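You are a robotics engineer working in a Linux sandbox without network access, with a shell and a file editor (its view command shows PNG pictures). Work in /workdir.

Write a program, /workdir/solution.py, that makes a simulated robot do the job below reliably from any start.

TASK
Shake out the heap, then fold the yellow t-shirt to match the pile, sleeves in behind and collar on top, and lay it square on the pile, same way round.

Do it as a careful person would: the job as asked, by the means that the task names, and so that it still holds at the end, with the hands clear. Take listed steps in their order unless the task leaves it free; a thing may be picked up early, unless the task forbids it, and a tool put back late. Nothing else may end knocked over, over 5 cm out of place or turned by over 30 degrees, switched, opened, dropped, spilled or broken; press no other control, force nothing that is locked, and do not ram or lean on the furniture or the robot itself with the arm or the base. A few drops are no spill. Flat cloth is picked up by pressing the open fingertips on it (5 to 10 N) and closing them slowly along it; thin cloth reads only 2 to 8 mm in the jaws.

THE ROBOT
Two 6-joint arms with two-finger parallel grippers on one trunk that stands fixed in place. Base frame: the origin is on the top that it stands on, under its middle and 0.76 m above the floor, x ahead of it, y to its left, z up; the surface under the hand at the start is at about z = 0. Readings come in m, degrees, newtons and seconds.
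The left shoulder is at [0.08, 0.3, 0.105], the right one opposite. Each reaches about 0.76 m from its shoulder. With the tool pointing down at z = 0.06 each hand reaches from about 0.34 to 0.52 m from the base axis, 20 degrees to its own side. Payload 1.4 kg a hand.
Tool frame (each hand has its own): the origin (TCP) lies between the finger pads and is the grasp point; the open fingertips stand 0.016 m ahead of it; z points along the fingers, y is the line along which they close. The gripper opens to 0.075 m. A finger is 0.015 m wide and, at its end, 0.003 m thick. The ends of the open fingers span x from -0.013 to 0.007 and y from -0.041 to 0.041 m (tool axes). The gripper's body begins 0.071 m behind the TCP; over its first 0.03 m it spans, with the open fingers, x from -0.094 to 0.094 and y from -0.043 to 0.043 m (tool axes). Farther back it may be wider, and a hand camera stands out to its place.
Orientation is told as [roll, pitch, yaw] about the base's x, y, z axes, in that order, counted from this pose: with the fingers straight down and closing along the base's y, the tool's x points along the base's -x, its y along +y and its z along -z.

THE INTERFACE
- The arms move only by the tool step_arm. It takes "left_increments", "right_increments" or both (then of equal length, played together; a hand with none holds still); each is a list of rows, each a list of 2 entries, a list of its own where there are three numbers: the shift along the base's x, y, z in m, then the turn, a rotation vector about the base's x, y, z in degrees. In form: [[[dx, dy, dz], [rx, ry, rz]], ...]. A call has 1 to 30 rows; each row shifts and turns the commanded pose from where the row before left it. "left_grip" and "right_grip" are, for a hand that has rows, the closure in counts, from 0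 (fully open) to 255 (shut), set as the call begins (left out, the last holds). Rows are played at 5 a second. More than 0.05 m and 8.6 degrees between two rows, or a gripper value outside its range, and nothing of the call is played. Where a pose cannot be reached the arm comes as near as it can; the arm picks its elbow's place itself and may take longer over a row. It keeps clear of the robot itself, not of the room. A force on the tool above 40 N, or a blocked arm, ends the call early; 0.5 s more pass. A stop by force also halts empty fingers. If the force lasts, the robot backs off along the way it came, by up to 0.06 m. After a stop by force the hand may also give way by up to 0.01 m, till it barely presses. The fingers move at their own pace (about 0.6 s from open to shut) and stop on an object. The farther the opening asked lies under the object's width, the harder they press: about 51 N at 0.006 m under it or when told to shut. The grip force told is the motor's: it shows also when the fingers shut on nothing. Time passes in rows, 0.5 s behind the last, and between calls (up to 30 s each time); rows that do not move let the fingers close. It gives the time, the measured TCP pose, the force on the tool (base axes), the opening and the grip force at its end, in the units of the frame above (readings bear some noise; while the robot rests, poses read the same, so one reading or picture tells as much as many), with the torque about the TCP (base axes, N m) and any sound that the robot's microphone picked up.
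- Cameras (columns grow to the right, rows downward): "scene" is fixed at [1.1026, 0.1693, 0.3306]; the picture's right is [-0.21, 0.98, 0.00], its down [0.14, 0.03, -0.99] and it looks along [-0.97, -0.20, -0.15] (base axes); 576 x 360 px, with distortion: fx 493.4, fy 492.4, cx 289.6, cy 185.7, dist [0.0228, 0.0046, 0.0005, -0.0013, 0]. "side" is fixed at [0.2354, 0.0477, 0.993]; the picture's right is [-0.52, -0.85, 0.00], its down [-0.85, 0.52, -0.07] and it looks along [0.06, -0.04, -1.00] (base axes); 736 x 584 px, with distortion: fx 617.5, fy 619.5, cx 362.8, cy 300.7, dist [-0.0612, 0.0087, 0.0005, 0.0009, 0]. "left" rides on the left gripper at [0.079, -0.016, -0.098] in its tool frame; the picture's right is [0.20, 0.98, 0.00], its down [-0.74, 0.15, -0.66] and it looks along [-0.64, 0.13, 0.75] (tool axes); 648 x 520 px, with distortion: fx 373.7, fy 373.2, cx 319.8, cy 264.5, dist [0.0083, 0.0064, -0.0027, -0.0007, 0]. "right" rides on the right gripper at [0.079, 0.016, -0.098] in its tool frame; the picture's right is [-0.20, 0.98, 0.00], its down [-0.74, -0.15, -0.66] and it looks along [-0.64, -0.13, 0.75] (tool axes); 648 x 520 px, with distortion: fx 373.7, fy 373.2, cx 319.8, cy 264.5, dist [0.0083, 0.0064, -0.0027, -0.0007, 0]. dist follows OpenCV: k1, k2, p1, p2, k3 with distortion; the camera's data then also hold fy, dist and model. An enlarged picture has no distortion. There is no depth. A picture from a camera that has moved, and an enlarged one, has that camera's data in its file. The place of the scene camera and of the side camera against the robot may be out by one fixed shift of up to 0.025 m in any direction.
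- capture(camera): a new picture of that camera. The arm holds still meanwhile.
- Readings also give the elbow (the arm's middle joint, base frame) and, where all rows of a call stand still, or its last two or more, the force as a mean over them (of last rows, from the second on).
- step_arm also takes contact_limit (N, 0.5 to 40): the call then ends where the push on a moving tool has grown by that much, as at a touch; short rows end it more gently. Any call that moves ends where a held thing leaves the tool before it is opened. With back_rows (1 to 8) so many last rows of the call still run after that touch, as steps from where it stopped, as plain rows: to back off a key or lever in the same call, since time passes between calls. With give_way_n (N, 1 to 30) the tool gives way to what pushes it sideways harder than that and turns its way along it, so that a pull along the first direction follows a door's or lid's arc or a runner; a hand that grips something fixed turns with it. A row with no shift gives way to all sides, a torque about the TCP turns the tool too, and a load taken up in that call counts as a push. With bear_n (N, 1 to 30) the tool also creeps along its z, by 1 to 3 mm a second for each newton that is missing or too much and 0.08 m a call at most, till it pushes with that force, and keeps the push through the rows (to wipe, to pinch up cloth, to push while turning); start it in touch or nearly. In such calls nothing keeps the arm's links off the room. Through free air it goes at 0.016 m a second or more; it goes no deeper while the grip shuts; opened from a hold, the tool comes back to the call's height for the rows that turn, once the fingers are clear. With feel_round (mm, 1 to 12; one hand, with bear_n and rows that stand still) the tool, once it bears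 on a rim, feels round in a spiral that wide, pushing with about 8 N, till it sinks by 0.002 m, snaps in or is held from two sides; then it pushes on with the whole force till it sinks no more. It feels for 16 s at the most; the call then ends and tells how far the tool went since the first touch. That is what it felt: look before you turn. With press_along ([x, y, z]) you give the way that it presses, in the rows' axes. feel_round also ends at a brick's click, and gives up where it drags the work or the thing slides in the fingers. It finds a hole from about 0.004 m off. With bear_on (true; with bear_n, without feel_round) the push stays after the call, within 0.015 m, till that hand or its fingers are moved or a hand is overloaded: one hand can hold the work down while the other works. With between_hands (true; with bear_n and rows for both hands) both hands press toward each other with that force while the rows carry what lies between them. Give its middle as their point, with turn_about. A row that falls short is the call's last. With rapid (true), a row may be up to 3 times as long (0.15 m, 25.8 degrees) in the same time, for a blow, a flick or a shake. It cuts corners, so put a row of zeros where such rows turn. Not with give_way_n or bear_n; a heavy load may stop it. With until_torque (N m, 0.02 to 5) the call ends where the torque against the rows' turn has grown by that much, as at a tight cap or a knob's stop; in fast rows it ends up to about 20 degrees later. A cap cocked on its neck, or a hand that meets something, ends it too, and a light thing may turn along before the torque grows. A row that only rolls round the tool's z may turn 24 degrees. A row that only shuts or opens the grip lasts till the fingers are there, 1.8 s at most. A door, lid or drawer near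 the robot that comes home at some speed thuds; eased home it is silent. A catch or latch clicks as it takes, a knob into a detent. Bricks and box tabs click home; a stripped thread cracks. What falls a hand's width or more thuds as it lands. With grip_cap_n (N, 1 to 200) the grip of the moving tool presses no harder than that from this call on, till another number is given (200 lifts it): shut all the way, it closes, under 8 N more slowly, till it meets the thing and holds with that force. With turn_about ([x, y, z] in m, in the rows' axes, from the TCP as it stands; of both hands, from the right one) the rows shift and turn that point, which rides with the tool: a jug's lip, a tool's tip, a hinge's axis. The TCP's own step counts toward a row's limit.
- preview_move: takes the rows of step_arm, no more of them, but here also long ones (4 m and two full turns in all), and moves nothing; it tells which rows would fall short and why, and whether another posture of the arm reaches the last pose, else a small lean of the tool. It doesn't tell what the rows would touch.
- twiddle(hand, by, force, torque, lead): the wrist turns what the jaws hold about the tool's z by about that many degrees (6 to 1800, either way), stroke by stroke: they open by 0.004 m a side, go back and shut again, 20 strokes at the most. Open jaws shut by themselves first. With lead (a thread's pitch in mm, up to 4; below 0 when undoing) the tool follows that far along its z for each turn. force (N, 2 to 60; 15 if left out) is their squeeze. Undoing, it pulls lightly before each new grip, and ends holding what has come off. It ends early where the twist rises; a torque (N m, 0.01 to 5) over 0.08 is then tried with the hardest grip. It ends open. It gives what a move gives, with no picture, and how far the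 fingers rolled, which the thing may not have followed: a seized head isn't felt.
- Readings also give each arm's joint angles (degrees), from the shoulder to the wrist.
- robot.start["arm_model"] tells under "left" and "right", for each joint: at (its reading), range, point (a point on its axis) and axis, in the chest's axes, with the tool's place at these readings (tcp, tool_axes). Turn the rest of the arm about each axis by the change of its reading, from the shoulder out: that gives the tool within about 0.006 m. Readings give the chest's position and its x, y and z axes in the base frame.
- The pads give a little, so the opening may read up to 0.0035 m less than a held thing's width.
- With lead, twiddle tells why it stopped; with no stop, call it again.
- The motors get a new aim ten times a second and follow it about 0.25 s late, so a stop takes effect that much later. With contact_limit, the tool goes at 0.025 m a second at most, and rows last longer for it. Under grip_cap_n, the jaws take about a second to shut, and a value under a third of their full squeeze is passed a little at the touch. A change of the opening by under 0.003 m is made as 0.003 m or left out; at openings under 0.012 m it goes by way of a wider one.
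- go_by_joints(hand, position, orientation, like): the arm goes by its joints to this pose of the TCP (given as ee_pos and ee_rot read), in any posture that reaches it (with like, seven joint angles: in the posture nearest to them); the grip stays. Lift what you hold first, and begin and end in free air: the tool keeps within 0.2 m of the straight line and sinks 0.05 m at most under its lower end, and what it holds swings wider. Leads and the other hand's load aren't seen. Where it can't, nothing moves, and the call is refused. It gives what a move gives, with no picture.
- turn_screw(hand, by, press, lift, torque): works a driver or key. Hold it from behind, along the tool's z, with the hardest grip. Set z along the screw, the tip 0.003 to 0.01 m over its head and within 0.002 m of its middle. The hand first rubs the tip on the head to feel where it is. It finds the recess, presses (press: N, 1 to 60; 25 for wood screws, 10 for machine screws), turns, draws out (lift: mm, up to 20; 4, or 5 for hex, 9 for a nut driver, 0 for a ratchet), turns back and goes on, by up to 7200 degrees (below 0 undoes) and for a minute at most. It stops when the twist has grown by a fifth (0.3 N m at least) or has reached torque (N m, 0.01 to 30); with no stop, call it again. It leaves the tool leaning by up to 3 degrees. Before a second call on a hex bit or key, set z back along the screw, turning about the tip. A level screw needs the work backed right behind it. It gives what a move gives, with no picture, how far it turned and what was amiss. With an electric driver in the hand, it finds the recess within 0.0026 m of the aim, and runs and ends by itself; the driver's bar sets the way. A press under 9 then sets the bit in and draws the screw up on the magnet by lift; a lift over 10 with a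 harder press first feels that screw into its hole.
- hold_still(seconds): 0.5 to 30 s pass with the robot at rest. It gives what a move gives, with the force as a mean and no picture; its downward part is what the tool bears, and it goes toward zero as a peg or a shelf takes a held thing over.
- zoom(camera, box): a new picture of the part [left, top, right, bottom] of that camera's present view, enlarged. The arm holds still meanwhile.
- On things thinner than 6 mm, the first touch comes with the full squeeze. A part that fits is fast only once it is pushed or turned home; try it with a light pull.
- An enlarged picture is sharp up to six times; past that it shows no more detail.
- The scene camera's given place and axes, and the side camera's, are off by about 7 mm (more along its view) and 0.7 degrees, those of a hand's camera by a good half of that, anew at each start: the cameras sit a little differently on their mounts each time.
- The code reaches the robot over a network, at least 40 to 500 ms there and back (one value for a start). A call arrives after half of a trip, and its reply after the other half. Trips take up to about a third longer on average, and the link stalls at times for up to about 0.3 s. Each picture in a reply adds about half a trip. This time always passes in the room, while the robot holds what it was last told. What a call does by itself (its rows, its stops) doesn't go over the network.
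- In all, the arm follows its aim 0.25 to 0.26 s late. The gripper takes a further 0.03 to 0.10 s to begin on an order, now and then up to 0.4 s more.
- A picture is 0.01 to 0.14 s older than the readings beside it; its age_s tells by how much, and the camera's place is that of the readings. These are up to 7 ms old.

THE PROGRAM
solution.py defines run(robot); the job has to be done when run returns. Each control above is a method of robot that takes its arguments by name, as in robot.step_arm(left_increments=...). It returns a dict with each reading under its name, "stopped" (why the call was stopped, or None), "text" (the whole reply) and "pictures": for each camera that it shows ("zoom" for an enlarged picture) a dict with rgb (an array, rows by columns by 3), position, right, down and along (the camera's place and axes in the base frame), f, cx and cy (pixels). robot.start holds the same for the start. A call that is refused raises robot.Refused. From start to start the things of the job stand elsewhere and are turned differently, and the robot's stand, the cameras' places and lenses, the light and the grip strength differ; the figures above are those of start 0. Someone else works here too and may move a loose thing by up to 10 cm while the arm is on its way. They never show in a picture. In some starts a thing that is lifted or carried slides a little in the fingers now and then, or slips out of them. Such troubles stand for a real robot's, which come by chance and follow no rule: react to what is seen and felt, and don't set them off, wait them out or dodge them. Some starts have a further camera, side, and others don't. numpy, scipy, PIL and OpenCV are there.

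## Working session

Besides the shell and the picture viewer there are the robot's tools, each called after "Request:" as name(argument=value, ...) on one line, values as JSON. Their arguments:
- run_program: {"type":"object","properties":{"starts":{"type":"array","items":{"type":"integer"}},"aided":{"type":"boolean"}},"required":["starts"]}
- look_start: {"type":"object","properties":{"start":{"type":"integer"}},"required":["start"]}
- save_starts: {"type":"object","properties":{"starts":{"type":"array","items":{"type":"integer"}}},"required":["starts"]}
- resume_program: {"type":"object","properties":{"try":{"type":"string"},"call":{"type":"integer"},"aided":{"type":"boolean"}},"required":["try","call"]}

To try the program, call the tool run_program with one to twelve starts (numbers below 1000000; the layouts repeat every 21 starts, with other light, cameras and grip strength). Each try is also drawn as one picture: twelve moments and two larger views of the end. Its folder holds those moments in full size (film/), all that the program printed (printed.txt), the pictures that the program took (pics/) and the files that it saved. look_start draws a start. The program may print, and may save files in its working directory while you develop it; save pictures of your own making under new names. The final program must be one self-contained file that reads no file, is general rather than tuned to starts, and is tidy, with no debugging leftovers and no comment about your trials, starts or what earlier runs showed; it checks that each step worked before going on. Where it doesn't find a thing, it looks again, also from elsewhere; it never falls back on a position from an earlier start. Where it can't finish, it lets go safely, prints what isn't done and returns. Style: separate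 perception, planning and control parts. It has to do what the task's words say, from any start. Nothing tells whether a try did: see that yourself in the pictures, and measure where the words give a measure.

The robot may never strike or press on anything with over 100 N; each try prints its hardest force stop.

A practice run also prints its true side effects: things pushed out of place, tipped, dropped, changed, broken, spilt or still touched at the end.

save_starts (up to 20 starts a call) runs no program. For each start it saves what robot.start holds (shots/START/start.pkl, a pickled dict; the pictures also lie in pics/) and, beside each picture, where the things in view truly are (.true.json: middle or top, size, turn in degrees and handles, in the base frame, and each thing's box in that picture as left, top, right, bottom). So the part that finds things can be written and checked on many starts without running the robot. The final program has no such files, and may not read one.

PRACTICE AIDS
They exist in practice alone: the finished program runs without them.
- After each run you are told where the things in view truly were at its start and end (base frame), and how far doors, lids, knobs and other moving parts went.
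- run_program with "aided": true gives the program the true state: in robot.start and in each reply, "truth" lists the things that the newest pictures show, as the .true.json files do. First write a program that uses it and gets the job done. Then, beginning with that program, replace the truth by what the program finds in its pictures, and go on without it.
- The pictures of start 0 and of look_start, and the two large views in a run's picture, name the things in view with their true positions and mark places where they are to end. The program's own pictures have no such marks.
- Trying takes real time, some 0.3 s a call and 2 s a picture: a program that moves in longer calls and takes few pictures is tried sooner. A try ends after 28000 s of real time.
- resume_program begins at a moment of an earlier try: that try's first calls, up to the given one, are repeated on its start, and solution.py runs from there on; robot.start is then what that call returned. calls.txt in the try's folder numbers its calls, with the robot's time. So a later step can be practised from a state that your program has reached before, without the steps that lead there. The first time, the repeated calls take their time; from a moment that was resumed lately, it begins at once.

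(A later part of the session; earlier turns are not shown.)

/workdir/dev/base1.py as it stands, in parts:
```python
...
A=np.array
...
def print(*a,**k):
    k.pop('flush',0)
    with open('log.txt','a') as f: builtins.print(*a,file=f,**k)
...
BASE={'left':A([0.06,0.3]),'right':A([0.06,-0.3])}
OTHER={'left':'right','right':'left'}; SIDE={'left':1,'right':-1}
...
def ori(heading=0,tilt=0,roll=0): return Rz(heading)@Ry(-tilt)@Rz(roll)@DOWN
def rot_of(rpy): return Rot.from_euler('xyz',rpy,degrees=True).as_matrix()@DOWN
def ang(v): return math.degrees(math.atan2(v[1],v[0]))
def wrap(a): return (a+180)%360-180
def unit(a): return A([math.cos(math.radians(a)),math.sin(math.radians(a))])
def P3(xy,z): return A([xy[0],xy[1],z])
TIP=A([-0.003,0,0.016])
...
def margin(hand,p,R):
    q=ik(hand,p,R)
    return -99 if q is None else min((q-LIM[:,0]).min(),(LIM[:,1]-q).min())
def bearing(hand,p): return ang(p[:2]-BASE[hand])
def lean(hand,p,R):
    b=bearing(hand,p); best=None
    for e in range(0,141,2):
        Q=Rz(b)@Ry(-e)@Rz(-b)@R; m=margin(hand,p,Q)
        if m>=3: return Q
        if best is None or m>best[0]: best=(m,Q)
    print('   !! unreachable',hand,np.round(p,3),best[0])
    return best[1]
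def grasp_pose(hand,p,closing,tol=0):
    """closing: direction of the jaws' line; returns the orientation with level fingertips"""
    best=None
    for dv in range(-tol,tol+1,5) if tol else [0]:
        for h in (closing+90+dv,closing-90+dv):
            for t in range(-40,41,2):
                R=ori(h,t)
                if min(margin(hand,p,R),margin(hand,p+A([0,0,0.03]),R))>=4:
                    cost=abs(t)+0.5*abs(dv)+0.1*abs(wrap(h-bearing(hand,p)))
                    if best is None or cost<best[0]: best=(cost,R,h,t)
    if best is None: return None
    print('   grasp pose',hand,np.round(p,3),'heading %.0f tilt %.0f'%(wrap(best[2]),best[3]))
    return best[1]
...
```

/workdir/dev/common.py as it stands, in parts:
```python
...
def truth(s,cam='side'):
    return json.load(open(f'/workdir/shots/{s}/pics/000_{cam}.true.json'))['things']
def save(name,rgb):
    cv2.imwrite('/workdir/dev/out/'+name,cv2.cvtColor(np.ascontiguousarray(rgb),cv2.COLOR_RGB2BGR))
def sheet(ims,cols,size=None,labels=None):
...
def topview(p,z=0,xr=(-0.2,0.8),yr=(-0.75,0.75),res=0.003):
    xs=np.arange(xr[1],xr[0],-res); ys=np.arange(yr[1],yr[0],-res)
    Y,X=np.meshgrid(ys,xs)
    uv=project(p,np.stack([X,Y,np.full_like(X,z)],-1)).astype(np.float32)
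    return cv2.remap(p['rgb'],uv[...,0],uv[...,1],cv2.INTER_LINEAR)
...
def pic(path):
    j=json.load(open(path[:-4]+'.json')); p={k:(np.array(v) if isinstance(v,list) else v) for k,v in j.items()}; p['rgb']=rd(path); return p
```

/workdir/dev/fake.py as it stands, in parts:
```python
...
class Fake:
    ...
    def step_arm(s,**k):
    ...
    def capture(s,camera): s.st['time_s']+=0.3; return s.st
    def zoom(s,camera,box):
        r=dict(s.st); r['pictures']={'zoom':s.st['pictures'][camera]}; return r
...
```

View /workdir/dev/out/a.png

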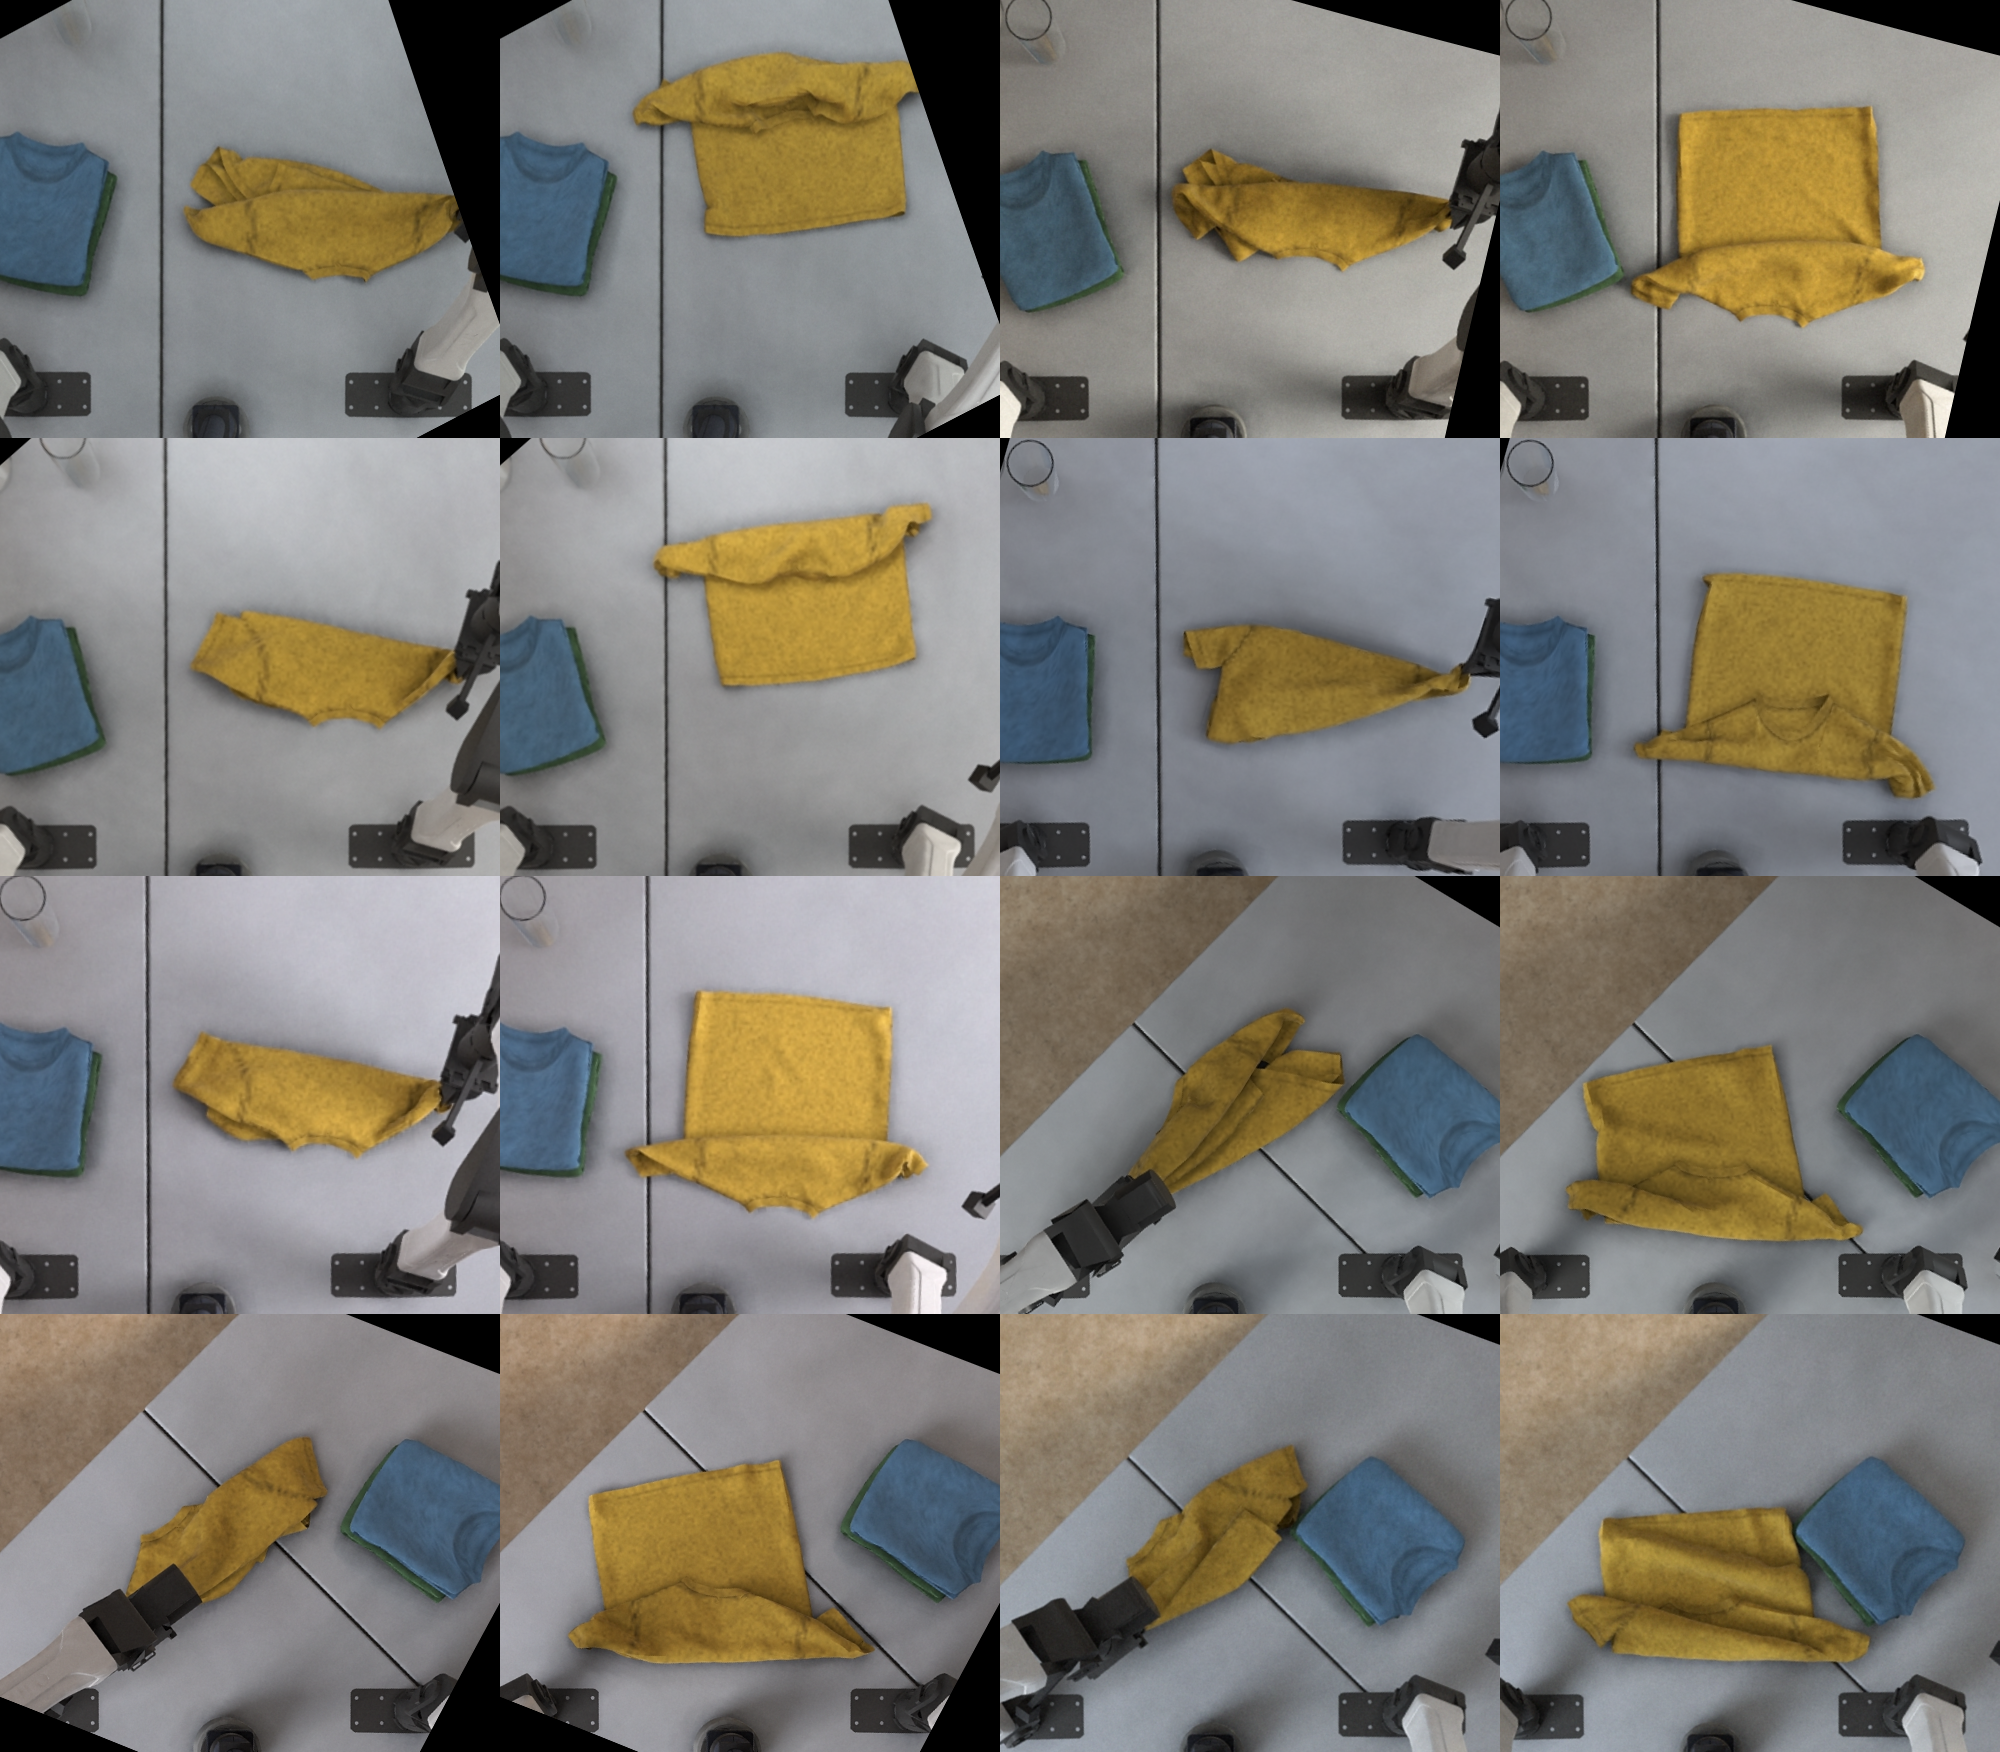

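```bash
cd /workdir/dev; python3 -c "
from common import *
import glob
ims=[]
for s in (4,6,17,19):
    R=f'/workdir/runs/005_start{s}/pics/'
    ims+=[topview(pic(glob.glob(R+'*zoom.png')[0]),xr=(0.08,0.58),yr=(-0.4,0.2) if s!=17 else (-0.3,0.3),res=0.00075)]
save('a.png',sheet(ims,2))
"; grep -E "lay2" ../runs/005_start2/log.txt | cut -c1-900;  grep -E "lay2" ../runs/005_start19/log.txt | cut -c150-900; cat ../runs/005_start19/calls.txt | tr '\n' ';'
```

```text
[20] lay2     t=43.1 wall=473  | l [0.281, 0.111, 0.355] [-0.1, -45.0, -40.6] F [0.5, -1.1, 1.0] w 0.002 | r [0.283, -0.311, 0.359] [179.8, -40.0, 177.2] F [0.1, 1.3, 0.8] w 0.0034 ['right hand out of reach, approached as far as the arm can: row 20 (row 20: joint 3 at its end (1 is at the shoulder); short by 0.005 m and 0.0 degrees)']
[21] lay2     t=46.0 wall=497 stopped in row 12 (right hand): the force on the tool passed its limit at 40 N (the readings are from after the stop); the commanded pose is now the measured one | l [0.488, 0.109, 0.121] [-0.9, -29.0, -26.6] F [1.5, -2.0, 1.4] w 0.002 | r [0.508, -0.314, 0.128] [-179.1, -81.7, 177.1] F [2.5, 0.6, -2.1] w 0.0031 ['stops so far: 1, the hardest at 40 N', 'stopped in row 12 (right hand): the force on the tool passed its limit at 40 N (the readings are from after the stop); the commanded pose is now the measured one']
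F [4.4, -0.6, 2.2] w 0.0042 ["right hand out of reach, approached as far as the arm can: row 17 (row 17: the arm would meet the robot's body; short by 0.022 m and 2.0 degrees)"]
1 5.0 s step_arm;2 6.3 s step_arm;3 7.9 s step_arm;4 10.6 s step_arm;5 15.8 s step_arm;6 17.3 s step_arm;7 17.4 s capture;8 21.8 s step_arm;9 22.0 s capture;10 25.9 s step_arm;11 26.0 s capture;12 27.6 s step_arm;13 29.3 s step_arm;14 35.5 s step_arm;15 36.6 s step_arm;16 39.9 s step_arm;17 40.0 s capture;18 42.4 s step_arm;19 42.5 s capture;20 46.7 s step_arm;21 46.9 s capture;22 48.3 s step_arm;23 51.8 s step_arm;24 51.9 s capture;25 52.2 s zoom;26 52.4 s capture;
```

View /workdir/dev/out/a.png

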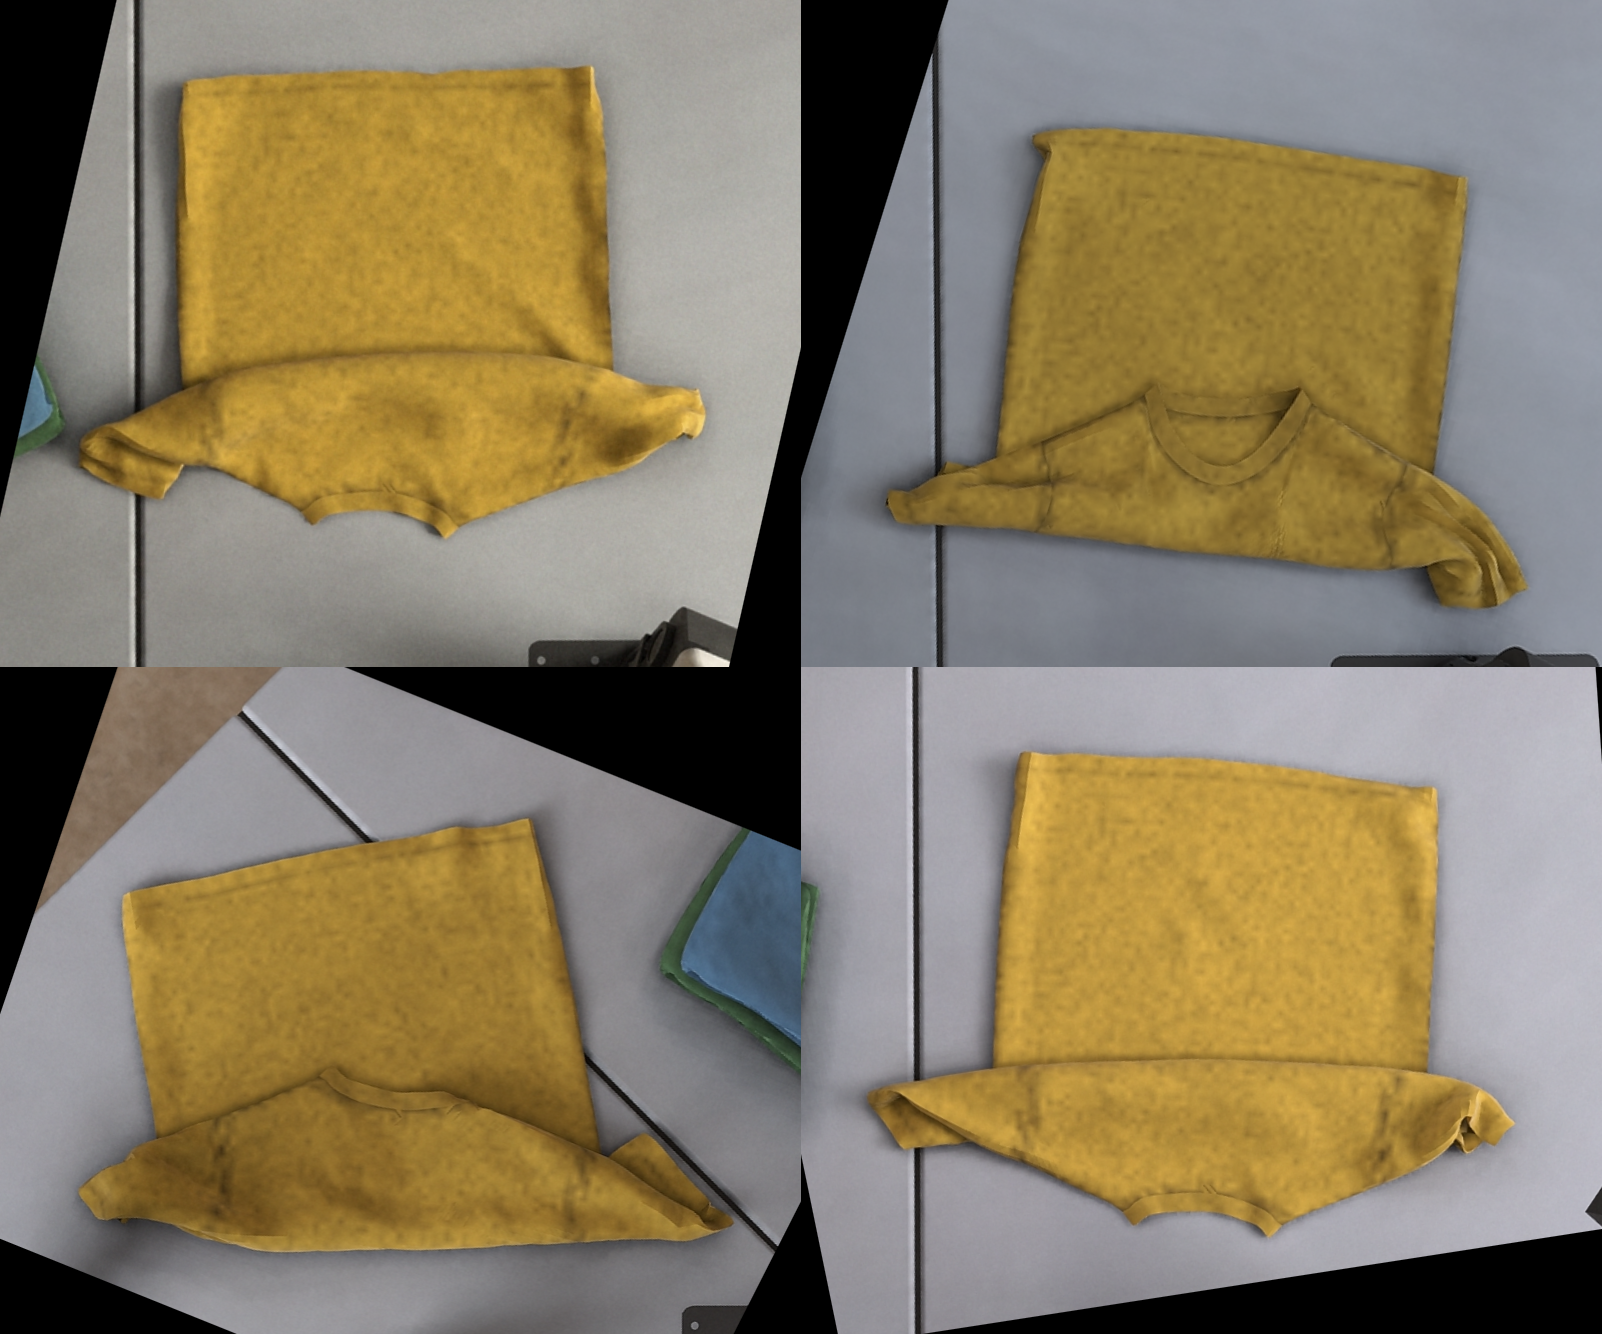

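```bash
cd /workdir/dev; cat > layouts.py <<'EOF'
from common import *
def layout(s):
    T={}
    for k in (s,s+21):
        if k<40:
            for c in ('scene','side','left','right'):
                for t in truth(k,c): T[t['name']]=t
    if 'water carafe' in T: a=T['water carafe']['yaw']-180; c=np.array(T['water carafe']['centre'][:2]); ref=np.array([0.66,0.378])
    elif 'fruit bowl' in T: a=T['fruit bowl']['yaw']-180; c=np.array(T['fruit bowl']['centre'][:2]); ref=np.array([0.605,0.553])
    else: return None,T
    a=np.radians(a); R=np.array([[np.cos(a),-np.sin(a)],[np.sin(a),np.cos(a)]])
    return (np.array([[-0.078,-0.616],[0.722,-0.616],[0.722,0.69],[-0.078,0.69]])-ref)@R.T+c,T
if __name__=='__main__':
    for s in range(21):
        p,T=layout(s); b=T.get('folded blue t-shirt')
        print(s,None if p is None else p.round(2).tolist(),b and (b['centre'][:2],(b['yaw']+90)%360),T.get('glass',{}).get('centre'))
EOF
python3 layouts.py
python3 -c "
from common import *
import glob
ims=[]
for s in (2,4,5,0,17,18):
    R=f'/workdir/runs/004_start{s}/pics/'
    f=sorted(glob.glob(R+'*.png'))[4]
    k=dict(xr=(0.0,0.6),yr=(-0.3,0.3),res=0.0012)
    a=topview(pic(f),**k); b=topview(pic(R+'000_side.png'),**k)
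    ims.append((a*0.5+b*0.5).astype(np.uint8))
save('a.png',sheet(ims,3))
"
```

```text
0 [[-0.03, 0.63], [-0.59, 0.07], [0.33, -0.86], [0.9, -0.29]] ([0.313, -0.337], 226.0) [0.074, -0.478, 0.045]
1 [[-0.03, 0.56], [-0.59, -0.0], [0.33, -0.93], [0.9, -0.36]] ([0.344, -0.373], 232.0) [0.082, -0.536, 0.045]
2 [[-0.08, -0.62], [0.72, -0.62], [0.72, 0.69], [-0.08, 0.69]] ([0.339, 0.272], 350.0) [0.635, 0.228, 0.045]
3 [[0.04, 0.56], [-0.52, -0.0], [0.4, -0.93], [0.97, -0.36]] ([0.418, -0.363], 211.0) [0.146, -0.525, 0.045]
4 [[-0.08, -0.62], [0.72, -0.62], [0.72, 0.69], [-0.08, 0.69]] ([0.324, 0.264], 23.0) [0.616, 0.263, 0.045]
5 [[-0.08, -0.62], [0.72, -0.62], [0.72, 0.69], [-0.08, 0.69]] ([0.299, 0.301], 20.0) [0.657, 0.221, 0.045]
6 [[-0.08, -0.62], [0.72, -0.62], [0.72, 0.69], [-0.08, 0.69]] ([0.307, 0.287], 2.0) [0.631, 0.273, 0.045]
7 [[-0.03, 0.63], [-0.59, 0.07], [0.33, -0.86], [0.9, -0.29]] ([0.342, -0.329], 218.0) [0.074, -0.514, 0.045]
8 [[-0.22, 0.38], [-0.22, -0.42], [1.09, -0.42], [1.09, 0.38]] ([0.713, -0.03], 259.0) [0.66, -0.348, 0.045]
9 [[-0.08, -0.62], [0.72, -0.62], [0.72, 0.69], [-0.08, 0.69]] ([0.35, 0.301], 18.0) [0.648, 0.258, 0.045]
10 [[-0.08, -0.62], [0.72, -0.62], [0.72, 0.69], [-0.08, 0.69]] ([0.356, 0.271], 10.0) [0.665, 0.228, 0.045]
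11 [[-0.03, 0.63], [-0.59, 0.07], [0.33, -0.86], [0.9, -0.29]] ([0.325, -0.281], 239.0) [0.058, -0.492, 0.045]
12 [[-0.03, 0.56], [-0.59, -0.0], [0.33, -0.93], [0.9, -0.36]] ([0.325, -0.364], 256.0) [0.075, -0.583, 0.045]
13 [[-0.1, 0.63], [-0.66, 0.07], [0.26, -0.86], [0.83, -0.29]] ([0.309, -0.342], 221.0) [0.016, -0.448, 0.045]
14 [[-0.22, 0.38], [-0.22, -0.42], [1.09, -0.42], [1.09, 0.38]] None [0.645, -0.332, 0.045]
15 [[-0.08, -0.62], [0.72, -0.62], [0.72, 0.69], [-0.08, 0.69]] ([0.319, 0.272], 345.0) [0.64, 0.277, 0.045]
16 [[0.04, 0.63], [-0.52, 0.07], [0.4, -0.86], [0.97, -0.29]] ([0.427, -0.306], 245.0) [0.166, -0.472, 0.045]
17 None ([0.359, -0.322], 239.0) [0.164, -0.49, 0.045]
18 [[0.04, 0.63], [-0.52, 0.07], [0.4, -0.86], [0.97, -0.29]] ([0.426, -0.307], 216.0) [0.142, -0.511, 0.045]
19 [[-0.08, -0.62], [0.72, -0.62], [0.72, 0.69], [-0.08, 0.69]] ([0.338, 0.268], 355.0) [0.609, 0.256, 0.045]
20 [[-0.03, 0.63], [-0.59, 0.07], [0.33, -0.86], [0.9, -0.29]] ([0.325, -0.264], 224.0) [0.087, -0.5, 0.045]
```

View /workdir/dev/out/a.png

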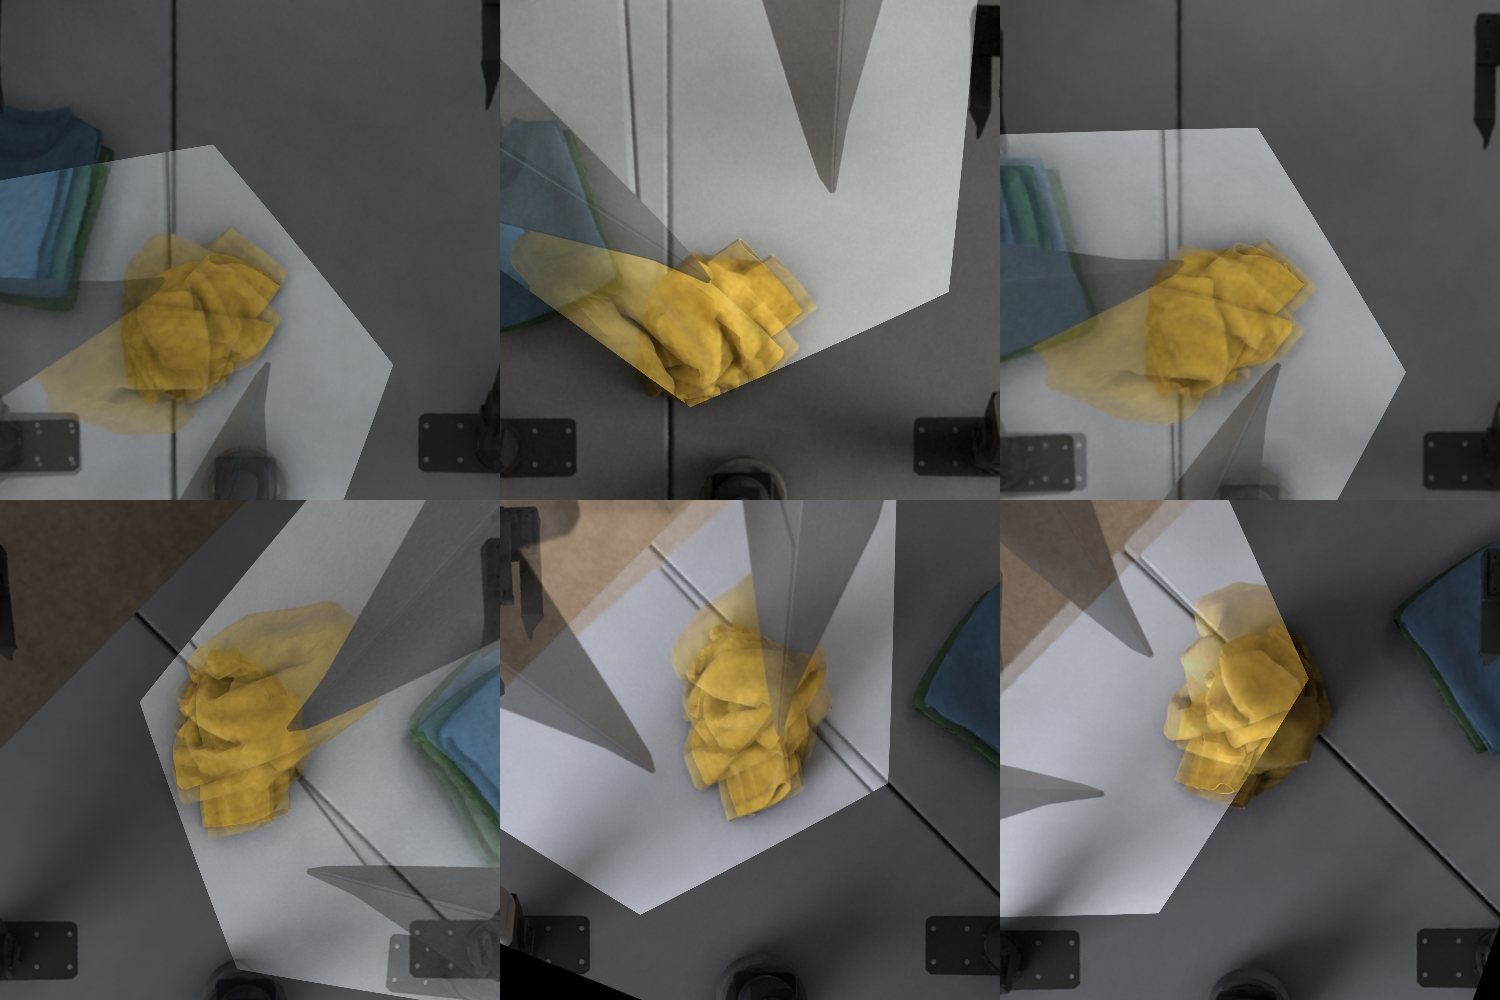

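```bash
cd /workdir/dev; cat > fit0.py <<'EOF'
from layouts import *
half=[(0,0),(0,.153),(.13,.157),(.26,.158),(.24,.19),(.31,.245),(.39,.135),(.44,.057)]
poly=np.array(half+[(s,-t) for s,t in half[::-1]])
pts=np.concatenate([np.linspace(poly[i],poly[(i+1)%len(poly)],4,endpoint=False) for i in range(len(poly))])-[0.22,0]
res=0.005
def grid(p): return np.round((np.asarray(p)+[0.3,1.0])/res).astype(int)
def rect(c,yaw,a,b):
    r=np.radians(yaw); R=np.array([[np.cos(r),-np.sin(r)],[np.sin(r),np.cos(r)]]); return np.array([[a,b],[a,-b],[-a,-b],[-a,b]])@R.T+c
for s in (0,1,3,7,11,12,13,16,20,2,4,10,8):
    tp,T=layout(s); b=T['folded blue t-shirt']
    m=np.zeros((300,400),np.uint8); cv2.fillPoly(m,[grid(tp)[:,::-1].astype(np.int32)],1)
    cv2.fillPoly(m,[grid(rect(b['centre'][:2],b['yaw'],0.1,0.12))[:,::-1].astype(np.int32)],0)
    cv2.circle(m,tuple(int(v) for v in grid([0,0])[::-1]),10,0,-1)
    for y in (-.3,.3): cv2.fillPoly(m,[grid(rect([0.06,y],0,0.036,0.1))[:,::-1].astype(np.int32)],0)
    m[:grid([0.04,0])[0]]=0
    D=(cv2.distanceTransform(m,cv2.DIST_L2,5)-cv2.distanceTransform(1-m,cv2.DIST_L2,5))*res
    out=[]
    for th in range(0,360,30):
        best=(-9,)
        for t in (th-10,th,th+10):
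            r=np.radians(t); q=pts@np.array([[np.cos(r),np.sin(r)],[-np.sin(r),np.cos(r)]])
            X,Y=np.meshgrid(np.arange(.2,.46,.01),np.arange(-.2,.2,.01)); C=np.c_[X.ravel(),Y.ravel()]
            g=grid(C[:,None]+q); v=D[g[...,0],g[...,1]].min(1); i=v.argmax()
            if v[i]>best[0]: best=(v[i],t,C[i])
        out.append('%3d:%+3.0f(%2.0f,%3.0f)'%(best[1],best[0]*100,best[2][0]*100,best[2][1]*100))
    print(s,' '.join(out))
EOF
python3 fit0.py
```

```text
0  10: +1(30, -1)  20: +0(30, -2)  50: -1(29,  1)  80: -1(27,  3) 130: -2(26,  2) 150: -0(31,  0) 170: -1(28, -3) 220: -1(26,  3) 230: -1(28,  1) 280: -2(25,  1) 290: -0(26,  2) 320: -3(29, -1)
1  10: -1(33, -8)  20: -1(30, -8)  50: -1(29, -5)  80: -2(25,  0) 120: -4(26, -6) 160: -1(27, -5) 170: -1(27, -7) 200: -2(26, -8) 230: -2(27, -3) 280: -2(26, -5) 290: -2(25, -4) 320: -4(27, -6)
3   0: +1(28, -2)  40: +2(32, -6)  50: +2(31, -4)  80: +1(29,  0) 130: +0(29, -4) 150: +1(28,  0) 190: +1(28, -8) 200: +1(28, -6) 230: -0(28, -2) 280: +1(28, -4) 300: +2(31, -3) 330: -0(30, -6)
7  10: -1(30,  1)  20: +0(32, -3)  50: -1(29,  0)  80: -1(28,  4) 130: -2(27,  1) 160: -1(26,  2) 190: -0(27, -4) 200: -1(26, -2) 230: -2(27,  3) 280: -1(26,  0) 290: -0(26,  1) 320: -2(29, -1)
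11  10: -1(28,  3)  20: -1(29,  1)  60: +1(36,-20)  80: -0(32,-20) 110: -2(31,-20) 150: -1(25,  7) 190: -2(25,  0) 210: -0(36,-20) 230: -1(33,-20) 280: -0(35,-20) 290: -0(31,-20) 320: -2(30,-20)
12  10: -1(28, -4)  20: -2(30, -6)  70: -2(24,  1)  80: -1(26, -1) 120: -4(26, -4) 150: -1(26, -1) 170: -1(26, -7) 220: -2(25, -2) 230: -2(27, -3) 280: -2(25, -4) 300: -2(27, -2) 320: -4(27, -5)
13  10: -2(31, -6)  20: -2(29, -5)  50: -3(28, -2)  80: -2(25,  1) 110: -3(31,-20) 160: -2(26, -3) 170: -2(25, -5) 200: -3(24, -4) 230: -3(26, -2) 280: -3(24, -3) 290: -2(24, -2) 320: -4(27, -4)
16  10: +1(30,  6)  30: +2(32,  1)  50: +2(31,  2)  90: -0(28,  6) 130: -0(28,  4) 160: +1(28,  6) 180: +1(28,  1) 200: +2(29, -1) 230: -0(28,  6) 270: -0(28,  2) 300: +1(29,  5) 340: -1(29,  2)
20  10: -2(28,  5)  40: +1(38,-20)  50: +2(37,-20)  90: +1(33,-20) 110: -0(32,-19) 140: -2(31,-20) 190: +0(38,-20) 210: +1(34,-20) 240: +1(36,-20) 270: +1(35,-20) 290: +0(30,-20) 320: -1(31,-20)
2   0:+10(41,-20)  20: +8(41,-19)  70: +7(39,-20)  90:+10(38,-17) 110: +8(42,-15) 160: +7(39,-19) 180:+10(41,-20) 200: +8(38,-12) 250: +7(43,-20) 260: +7(42,-15) 300: +9(38,-20) 320: +8(42,-17)
4   0:+10(41,-20)  20: +8(41,-17)  70: +7(39,-20)  90:+10(38,-18) 110: +8(42,-14) 160: +7(39,-19) 180:+10(41,-20) 200: +7(39,-15) 230: +7(39,-18) 260: +7(42,-20) 300: +9(38,-20) 320: +7(42,-18)
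10   0:+10(41,-20)  20: +8(41,-17)  70: +7(39,-20)  90:+10(38,-17) 110: +8(42,-14) 160: +7(39,-19) 180:+10(41,-20) 200: +8(38,-12) 230: +7(39,-18) 260: +7(42,-20) 300: +9(38,-20) 320: +8(42,-17)
8 -10: +5(34,  2)  20: +6(35,  6)  60: +4(32,  5) 100: +6(35,  1) 110: +6(35,-11) 160: +6(32,  3) 170: +6(33,  5) 220: +5(31,  2) 240: +6(36,  5) 260: +5(34, -7) 310: +5(35,  5) 320: +5(35,  5)
```

```bash
cd /workdir; python3 - <<'EOF'
s=open('dev/base1.py').read()
s=s[:s.index('def grasp_pose')]
s+='''
def grasp_pose(hand,p,closing,tol=0,prefer=None):
    """returns (heading relative to the arm's bearing, tilt) with level fingertips"""
    best=None; b=bearing(hand,p)
    for dv in range(-tol,tol+1,5):
        for h in (closing+90+dv,closing-90+dv):
            for t in range(-40,41,2):
                R=ori(h,t)
                if min(margin(hand,p,R),margin(hand,p+A([0,0,0.03]),R))>=4:
                    cost=abs(t)+1.0*abs(dv)+(0.1*abs(wrap(h-b)) if prefer is None else 0.5*abs(wrap(h-b)-prefer))
                    if best is None or cost<best[0]: best=(cost,h,t)
    if best is None:
        print('   !! no grasp pose',hand,p); return (b,30)
    print('   grasp pose',hand,np.round(p,3),'heading %.0f tilt %.0f (closing %.0f)'%(wrap(best[1]),best[2],closing))
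    return (b+wrap(best[1]-b),best[2])
def counts(w): return int(round(255*(1-w/0.075)))
ZERO=[[0,0,0],[0,0,0]]
class Bot:
    def __init__(s,robot):
        s.r=robot; s.last=robot.start; s.t0=time.time(); s.n=0; s.truth={}; s.note(robot.start)
        s.att={h:A([0.,0.]) for h in BASE}; s.press={h:0 for h in BASE}
    def note(s,r):
        for t in r.get('truth') or []: s.truth[t['name']]=t
    def pose(s,h):
        R=rot_of(s.last[h+'_ee_rot']); return A(s.last[h+'_ee_pos'])+R@TIP,R
    def log(s,tag,hands):
        l=s.last; s.n+=1
        print('[%d] %-8s t=%.1f wall=%.0f'%(s.n,tag,l['time_s'],time.time()-s.t0),end=' ')
        for h in hands:
            print('|',h[0],np.round(s.pose(h)[0],3).tolist(),l[h+'_ee_rot'],'F',l[h+'_wrist_force'],'w',l[h+'_grip_width'],end=' ')
        extra=[x for x in l['text'].split('\\n') if x and not x.startswith(('time_s','left_','right_','chest','left joints','right joints','stops so far'))]
        print(('## '+str(extra)) if extra else '',flush=True)
    def step(s,rows,tag='step',**kw):
        n=len(next(iter(rows.values())))
        for i in range(0,n,30):
            s.last=s.r.step_arm(**{h+'_increments':r[i:i+30] for h,r in rows.items()},**kw); s.log(tag,rows)
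    def cap(s,cam):
        r=s.r.capture(camera=cam); s.n+=1; s.note(r); return r['pictures'][cam]
    def shirt(s,cam='side'):
        s.cap(cam); y=s.truth['yellow t-shirt']; print('   TRUTH H',y['own_corners'][:2],'S',y['own_corners'][2:],'neck',y['neck'],'c',y['centre'],'top',y['top_z'],'open',y['lies_open'],'corners',y['corners'],flush=True); return y
    def zoom(s,pts,pad=40):
        pc=s.r.start['pictures']['side']
        d=A(pts)-pc['position']; uv=np.c_[d@pc['right'],d@pc['down']]/(d@pc['along'])[:,None]*pc['f']+[pc['cx'],pc['cy']]
        lo=np.maximum(uv.min(0)-pad,0); hi=np.minimum(uv.max(0)+pad,[735,583]); s.n+=1
        try: s.r.zoom(camera='side',box=[int(v) for v in (*lo,*hi)])
        except s.r.Refused as e: print(e)
    def path(s,ways,step=0.045,turn=8.0,hold=0,tag='go',**kw):
        """ways: hand -> list of (tip, (heading,tilt) or None)"""
        cur={h:s.pose(h) for h in ways}; rows={h:[] for h in ways}
        at={h:(cur[h][0],s.att[h]) for h in ways}
        k=3 if kw.get('rapid') else 1
        for i in range(len(next(iter(ways.values())))):
            seg={}
            for h in ways:
                p,a=ways[h][i]; p=A(p,float); b=bearing(h,p)
                a=A([b,0.]) if a is None else A([b+wrap(a[0]-b),a[1]],float)
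                seg[h]=(at[h][0],at[h][1],p-at[h][0],a-at[h][1]); at[h]=(p,a)
            n=max(1,max(max(math.ceil(np.linalg.norm(d)/step),math.ceil(np.linalg.norm(w)/turn)) for _,_,d,w in seg.values()))
            for j in range(1,n+1):
                nxt={h:(p0+d*j/n,lean(h,p0+d*j/n,ori(*(a0+w*j/n)))) for h,(p0,a0,d,w) in seg.items()}
                inc={h:((nxt[h][0]-nxt[h][1]@TIP)-(cur[h][0]-cur[h][1]@TIP),Rot.from_matrix(nxt[h][1]@cur[h][1].T).as_rotvec(degrees=True)) for h in ways}
                m=max(1,max(max(math.ceil(np.linalg.norm(d)/(0.0495*k)),math.ceil(np.linalg.norm(w)/(8.5*k))) for d,w in inc.values()))
                for h,(d,w) in inc.items(): rows[h]+=[[(d/m).tolist(),(w/m).tolist()]]*m
                cur=nxt
        for h in rows: rows[h]+=[ZERO]*hold; s.att[h]=at[h][1]
        s.step(rows,tag,**kw)
    def pinch(s,targets,opening=0.04,force=6,above=0.05):
        up=A([0,0,above])
        s.path({h:[(p+up,R),(p+A([0,0,0.012]),R)] for h,(p,R) in targets.items()},tag='over',**{h+'_grip':counts(opening) for h in targets})
        s.step({h:[ZERO]*4 for h in targets},'bear',bear_n=force)
        s.step({h:[ZERO]*3 for h in targets},'shut',bear_n=force,**{h+'_grip':255 for h in targets})
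    def release(s,hands,w=0.03,up=0.07):
        s.path({h:[(s.pose(h)[0],s.att[h])]*3+[(s.pose(h)[0]+A([0,0,up]),s.att[h])] for h in hands},tag='open',**{h+'_grip':counts(w) for h in hands})
    def shake(s,hands,vec,n=2,**kw):
        v=A(vec,float); rows=[]
        for i in range(n): rows+=[[v.tolist(),[0,0,0]],ZERO,[(-v).tolist(),[0,0,0]],ZERO]
        s.step({h:rows for h in hands},'shake',rapid=True,**kw)
def park(h): return (A([0.25,0.45*SIDE[h],0.27]),(38*SIDE[h],0))
'''
open('dev/base2.py','w').write(s)
EOF
cat dev/base2.py > solution.py; cat >> solution.py <<'EOF'
def arc(p0,p1,att0,att1,k=0.8,zend=0.014,n=8):
    mid=(p0+p1)/2; r=np.linalg.norm(p1-p0)/2; out=[]
    for i in range(1,n+1):
        f=math.pi*i/n
        out.append((P3(mid+(p0-mid)*math.cos(f),k*r*math.sin(f)+0.003+(zend-0.003)*i/n),A(att0)+(A(att1)-A(att0))*i/n))
    return out
def run(robot):
    b=Bot(robot)
    y=b.truth['yellow t-shirt']; c=A(y['centre']); S=A(y['own_corners'][2])
    var={(205,66):0,(204,36):1,(229,43):2,(198,59):3,(233,53):4,(165,72):5,(224,20):6,(228,44):7}[(round(c[0]*1000),round(c[1]*1000))]
    print('variant',var)
    axis=ang(S[:2]-c[:2])+22
    h='right'; o=OTHER[h]
    p=P3(S[:2]+0.008*unit(axis+100),0.0)
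    R=grasp_pose(h,p,axis+90,tol=45)
    b.path({h:[(P3(b.pose(h)[0],0.2),None),(P3(p,0.13),R)],o:[(P3(b.pose(o)[0],0.2),None),park(o)]})
    pile=b.truth['folded blue t-shirt']
    b.pinch({h:(p,R)},opening=0.04)
    far,near=(A([0.33,0.10]),A([0.33,-0.38]))
    top=P3(far,0.53)
    b.path({h:[(P3(p,0.10),R),(top,None)]},tag='lift')
    b.path({h:[(P3(far+(near-far)*0.05,0.44),None),(P3(near,0.03),None)]},tag='lay')
    y=b.shirt('side')
    S2=A(y['own_corners'][3]); cc=A(y['centre'])
    q=P3(S2,0); R2=grasp_pose(o,q,ang(S2[:2]-cc[:2])+90,tol=45)
    b.path({o:[(P3(q,0.12),R2)]})
    b.pinch({o:(q,R2)},opening=0.04)
    def two(x,y,z,sp,att=None): return {k:(A([x,y+SIDE[k]*sp/2,z]),att and att[k]) for k in BASE}
    def path2(l,**kw): b.path({k:[w[k] for w in l] for k in BASE},**kw)
    path2([{o:(P3(q,0.06),R2),h:(P3(near,0.06),None)},two(0.38,-0.09,0.40,0.41)],tag='lift2')
    b.shake(list(BASE),[0.1,0,-0.04],n=1)
    path2([two(0.50,-0.09,0.37,0.41),two(0.47,-0.09,0.29,0.41),two(0.2,-0.07,0.04,0.41)],tag='lay2')
    b.release(list(BASE))
    y=b.shirt('side')
    H=sorted([A(v[:2]) for v in y['own_corners'][:2]],key=lambda v:-v[1]); H=dict(zip(('left','right'),H))
    e=(H['left']-H['right']); e/=np.linalg.norm(e); a=A([-e[1],e[0]])  # a: towards the collar
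    tg={}
    for k in BASE:
        q=P3(H[k]-SIDE[k]*0.008*e+0.015*a,0); tg[k]=(q,grasp_pose(k,q,ang(e),tol=30))
    b.path({k:[(P3(b.pose(k)[0],0.12),b.att[k]),(P3(tg[k][0],0.1),tg[k][1])] for k in BASE})
    b.pinch(tg,opening=0.04)
    att={k:(0,0) for k in BASE}; yc=-0.08; sp=0.275
    path2([{k:(P3(tg[k][0],0.05),tg[k][1]) for k in BASE},two(0.40,yc,0.50,sp,att)],tag='lift3')
    b.shake(list(BASE),[0.1,0,-0.03],n=2 if var%2 else 1)
    b.shirt('scene')
    if var<4: path2([two(0.58,yc,0.47,sp,att),two(0.58,yc,0.39,sp,att),two(0.27,yc,0.04,sp,att),two(0.21,yc,0.02,sp,att)],tag='lay3')
    else: path2([two(0.56,yc,0.47,sp,att),two(0.62,yc,0.33,sp,att),two(0.45,yc,0.10,sp,att),two(0.21,yc,0.02,sp,att)],tag='lay3')
    b.release(list(BASE))
    b.path({k:[park(k)] for k in BASE})
    y=b.shirt('side'); allp=y['own_corners']+[y['neck']]; b.zoom(allp)
    # ---- side folds
    C=[A(v[:2]) for v in y['own_corners']]
    hem=(C[0]+C[1])/2; a=A(y['neck'][:2])-hem; a/=np.linalg.norm(a); e=A([-a[1],a[0]])
    print('   in shirt frame',[(round((v-hem)@a,3),round((v-hem)@e,3)) for v in C+[A(y['neck'][:2])]])
    def W(s,t): return hem+s*a+t*e
    def fold(items,opening=0.04,k=0.8,zend=0.014,tol=30):
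        tg={h:(P3(p0,0),grasp_pose(h,P3(p0,0),ang(p1-p0),tol=tol)) for h,(p0,p1) in items.items()}
        b.path({h:[(P3(b.pose(h)[0],max(0.1,b.pose(h)[0][2])),b.att[h]),(P3(tg[h][0],0.08),tg[h][1])] for h in items})
        b.pinch(tg,opening=opening)
        b.path({h:arc(p0,p1,tg[h][1],tg[h][1],k,zend) for h,(p0,p1) in items.items()},tag='fold')
        b.release(list(items))
    for k in ('right','left'):
        sg=SIDE[k]
        Sl=max(C[2:],key=lambda v:sg*(v-hem)@e); Hc=max(C[:2],key=lambda v:sg*(v-hem)@e)
        ss,st=(Sl-hem)@a-0.025,sg*(Sl-hem)@e-0.025; hs,ht=(Hc-hem)@a+0.018,sg*(Hc-hem)@e-0.004
        line=0.088; lineh=[0.088,0.08,0.074,0.08][var%4]
        sleeve=(W(ss,sg*st),W(ss,sg*(2*line-st))); corner=(W(hs,sg*ht),W(hs,sg*(2*lineh-ht)))
        if var in (1,5,7):
            b.path({OTHER[k]:[(A([0.27,0.1*-sg,0.15]),None)]})
            fold({k:sleeve,OTHER[k]:corner},tol=60)
            b.path({OTHER[k]:[(A([0.27,0.1*-sg,0.15]),None),park(OTHER[k])],k:[(P3(b.pose(k)[0],0.15),b.att[k]),park(k)]})
        else:
            fold({k:sleeve}); 
            b.path({k:[park(k)]}); b.shirt(); b.zoom(allp)
            fold({k:corner})
            b.path({k:[park(k)]})
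        b.shirt(); b.zoom(allp)
    # ---- half fold
    if var==2 or var==6:
        fold({'right':(W(0.004,0),W(0.425,0))},k=0.7,zend=0.025,tol=45)
    else:
        fold({k:(W(0.004,SIDE[k]*0.062),W(0.425,SIDE[k]*0.066)) for k in BASE} if 0 else {k:(W(0.004 if var%2==0 else 0.02,SIDE[k]*(0.065 if var%2==0 else 0.08)),W(0.42 if var%2==0 else 0.405,SIDE[k]*0.075)) for k in BASE},k=0.7,zend=0.025,tol=60)
    b.path({k:[park(k)] for k in BASE}); b.shirt(); b.zoom(allp)
    # ---- carry
    h='left'; q=P3(W(0.225,0),0); R=grasp_pose(h,q,ang(a),tol=20,prefer=-60)
    b.path({h:[(P3(q,0.1),R)]})
    b.pinch({h:(q,R)},opening=0.05)
    cd=pile['yaw']+90; pc=A(pile['centre'][:2]); hd=R[0]+180+wrap(cd-ang(a))
    print('   carry heading',R[0],hd)
    b.path({h:[(P3(q[:2]+0.08*a,0.12),R),(P3(q[:2]+0.1*a,0.31),R)]},tag='lift4')
    b.shirt('scene')
    b.path({h:[(A([0.42,0.12,0.32]),((R[0]+hd)/2,0)),(P3(pc+0.13*unit(cd),0.31),(hd,0))]},tag='carry')
    b.shirt('scene')
    b.path({h:[(P3(pc+0.12*unit(cd),0.25),(hd,0)),(P3(pc-0.06*unit(cd),0.09),(hd,0)),(P3(pc-0.105*unit(cd),0.058),(hd,0))]},tag='lay4',step=0.03)
    b.release([h]); b.path({h:[(A([0.3,0.0,0.25]),None)]})
    y=b.shirt(); b.zoom(y['corners']); b.cap('scene')
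EOF
cd dev; rm -f log.txt; python3 fake.py 2 4 5 6 9 10 15 19; grep -E "Error" log.txt| cut -c1-200; tail -3 log.txt | cut -c1-150
```

```text
=== start 2
=== start 4
=== start 5
=== start 6
=== start 9
=== start 10
=== start 15
=== start 19
[67] open     t=149.5 wall=1 | l [0.233, 0.277, 0.128] [0.0, 0.0, 85.0] F [0.5, 0.0, 0.3] w 0.03 
[68] go       t=153.9 wall=1 | l [0.3, 0.0, 0.25] [0.0, -26.0, -51.3] F [0.5, 0.0, 0.3] w 0.03 
   TRUTH H [[0.153, 0.031, 0.002], [0.205, 0.043, 0.001]] S [[0.275, -0.051, 0.001], [0.166, 0.111, 0.001]] neck [0.306, 0.019, 0.003] c [0.228, 0.044
/workdir/solution.py:114: UserWarning: Gimbal lock detected. Setting third angle to zero since it is not possible to uniquely determine all angles.
  s.step(rows,tag,**kw)
```

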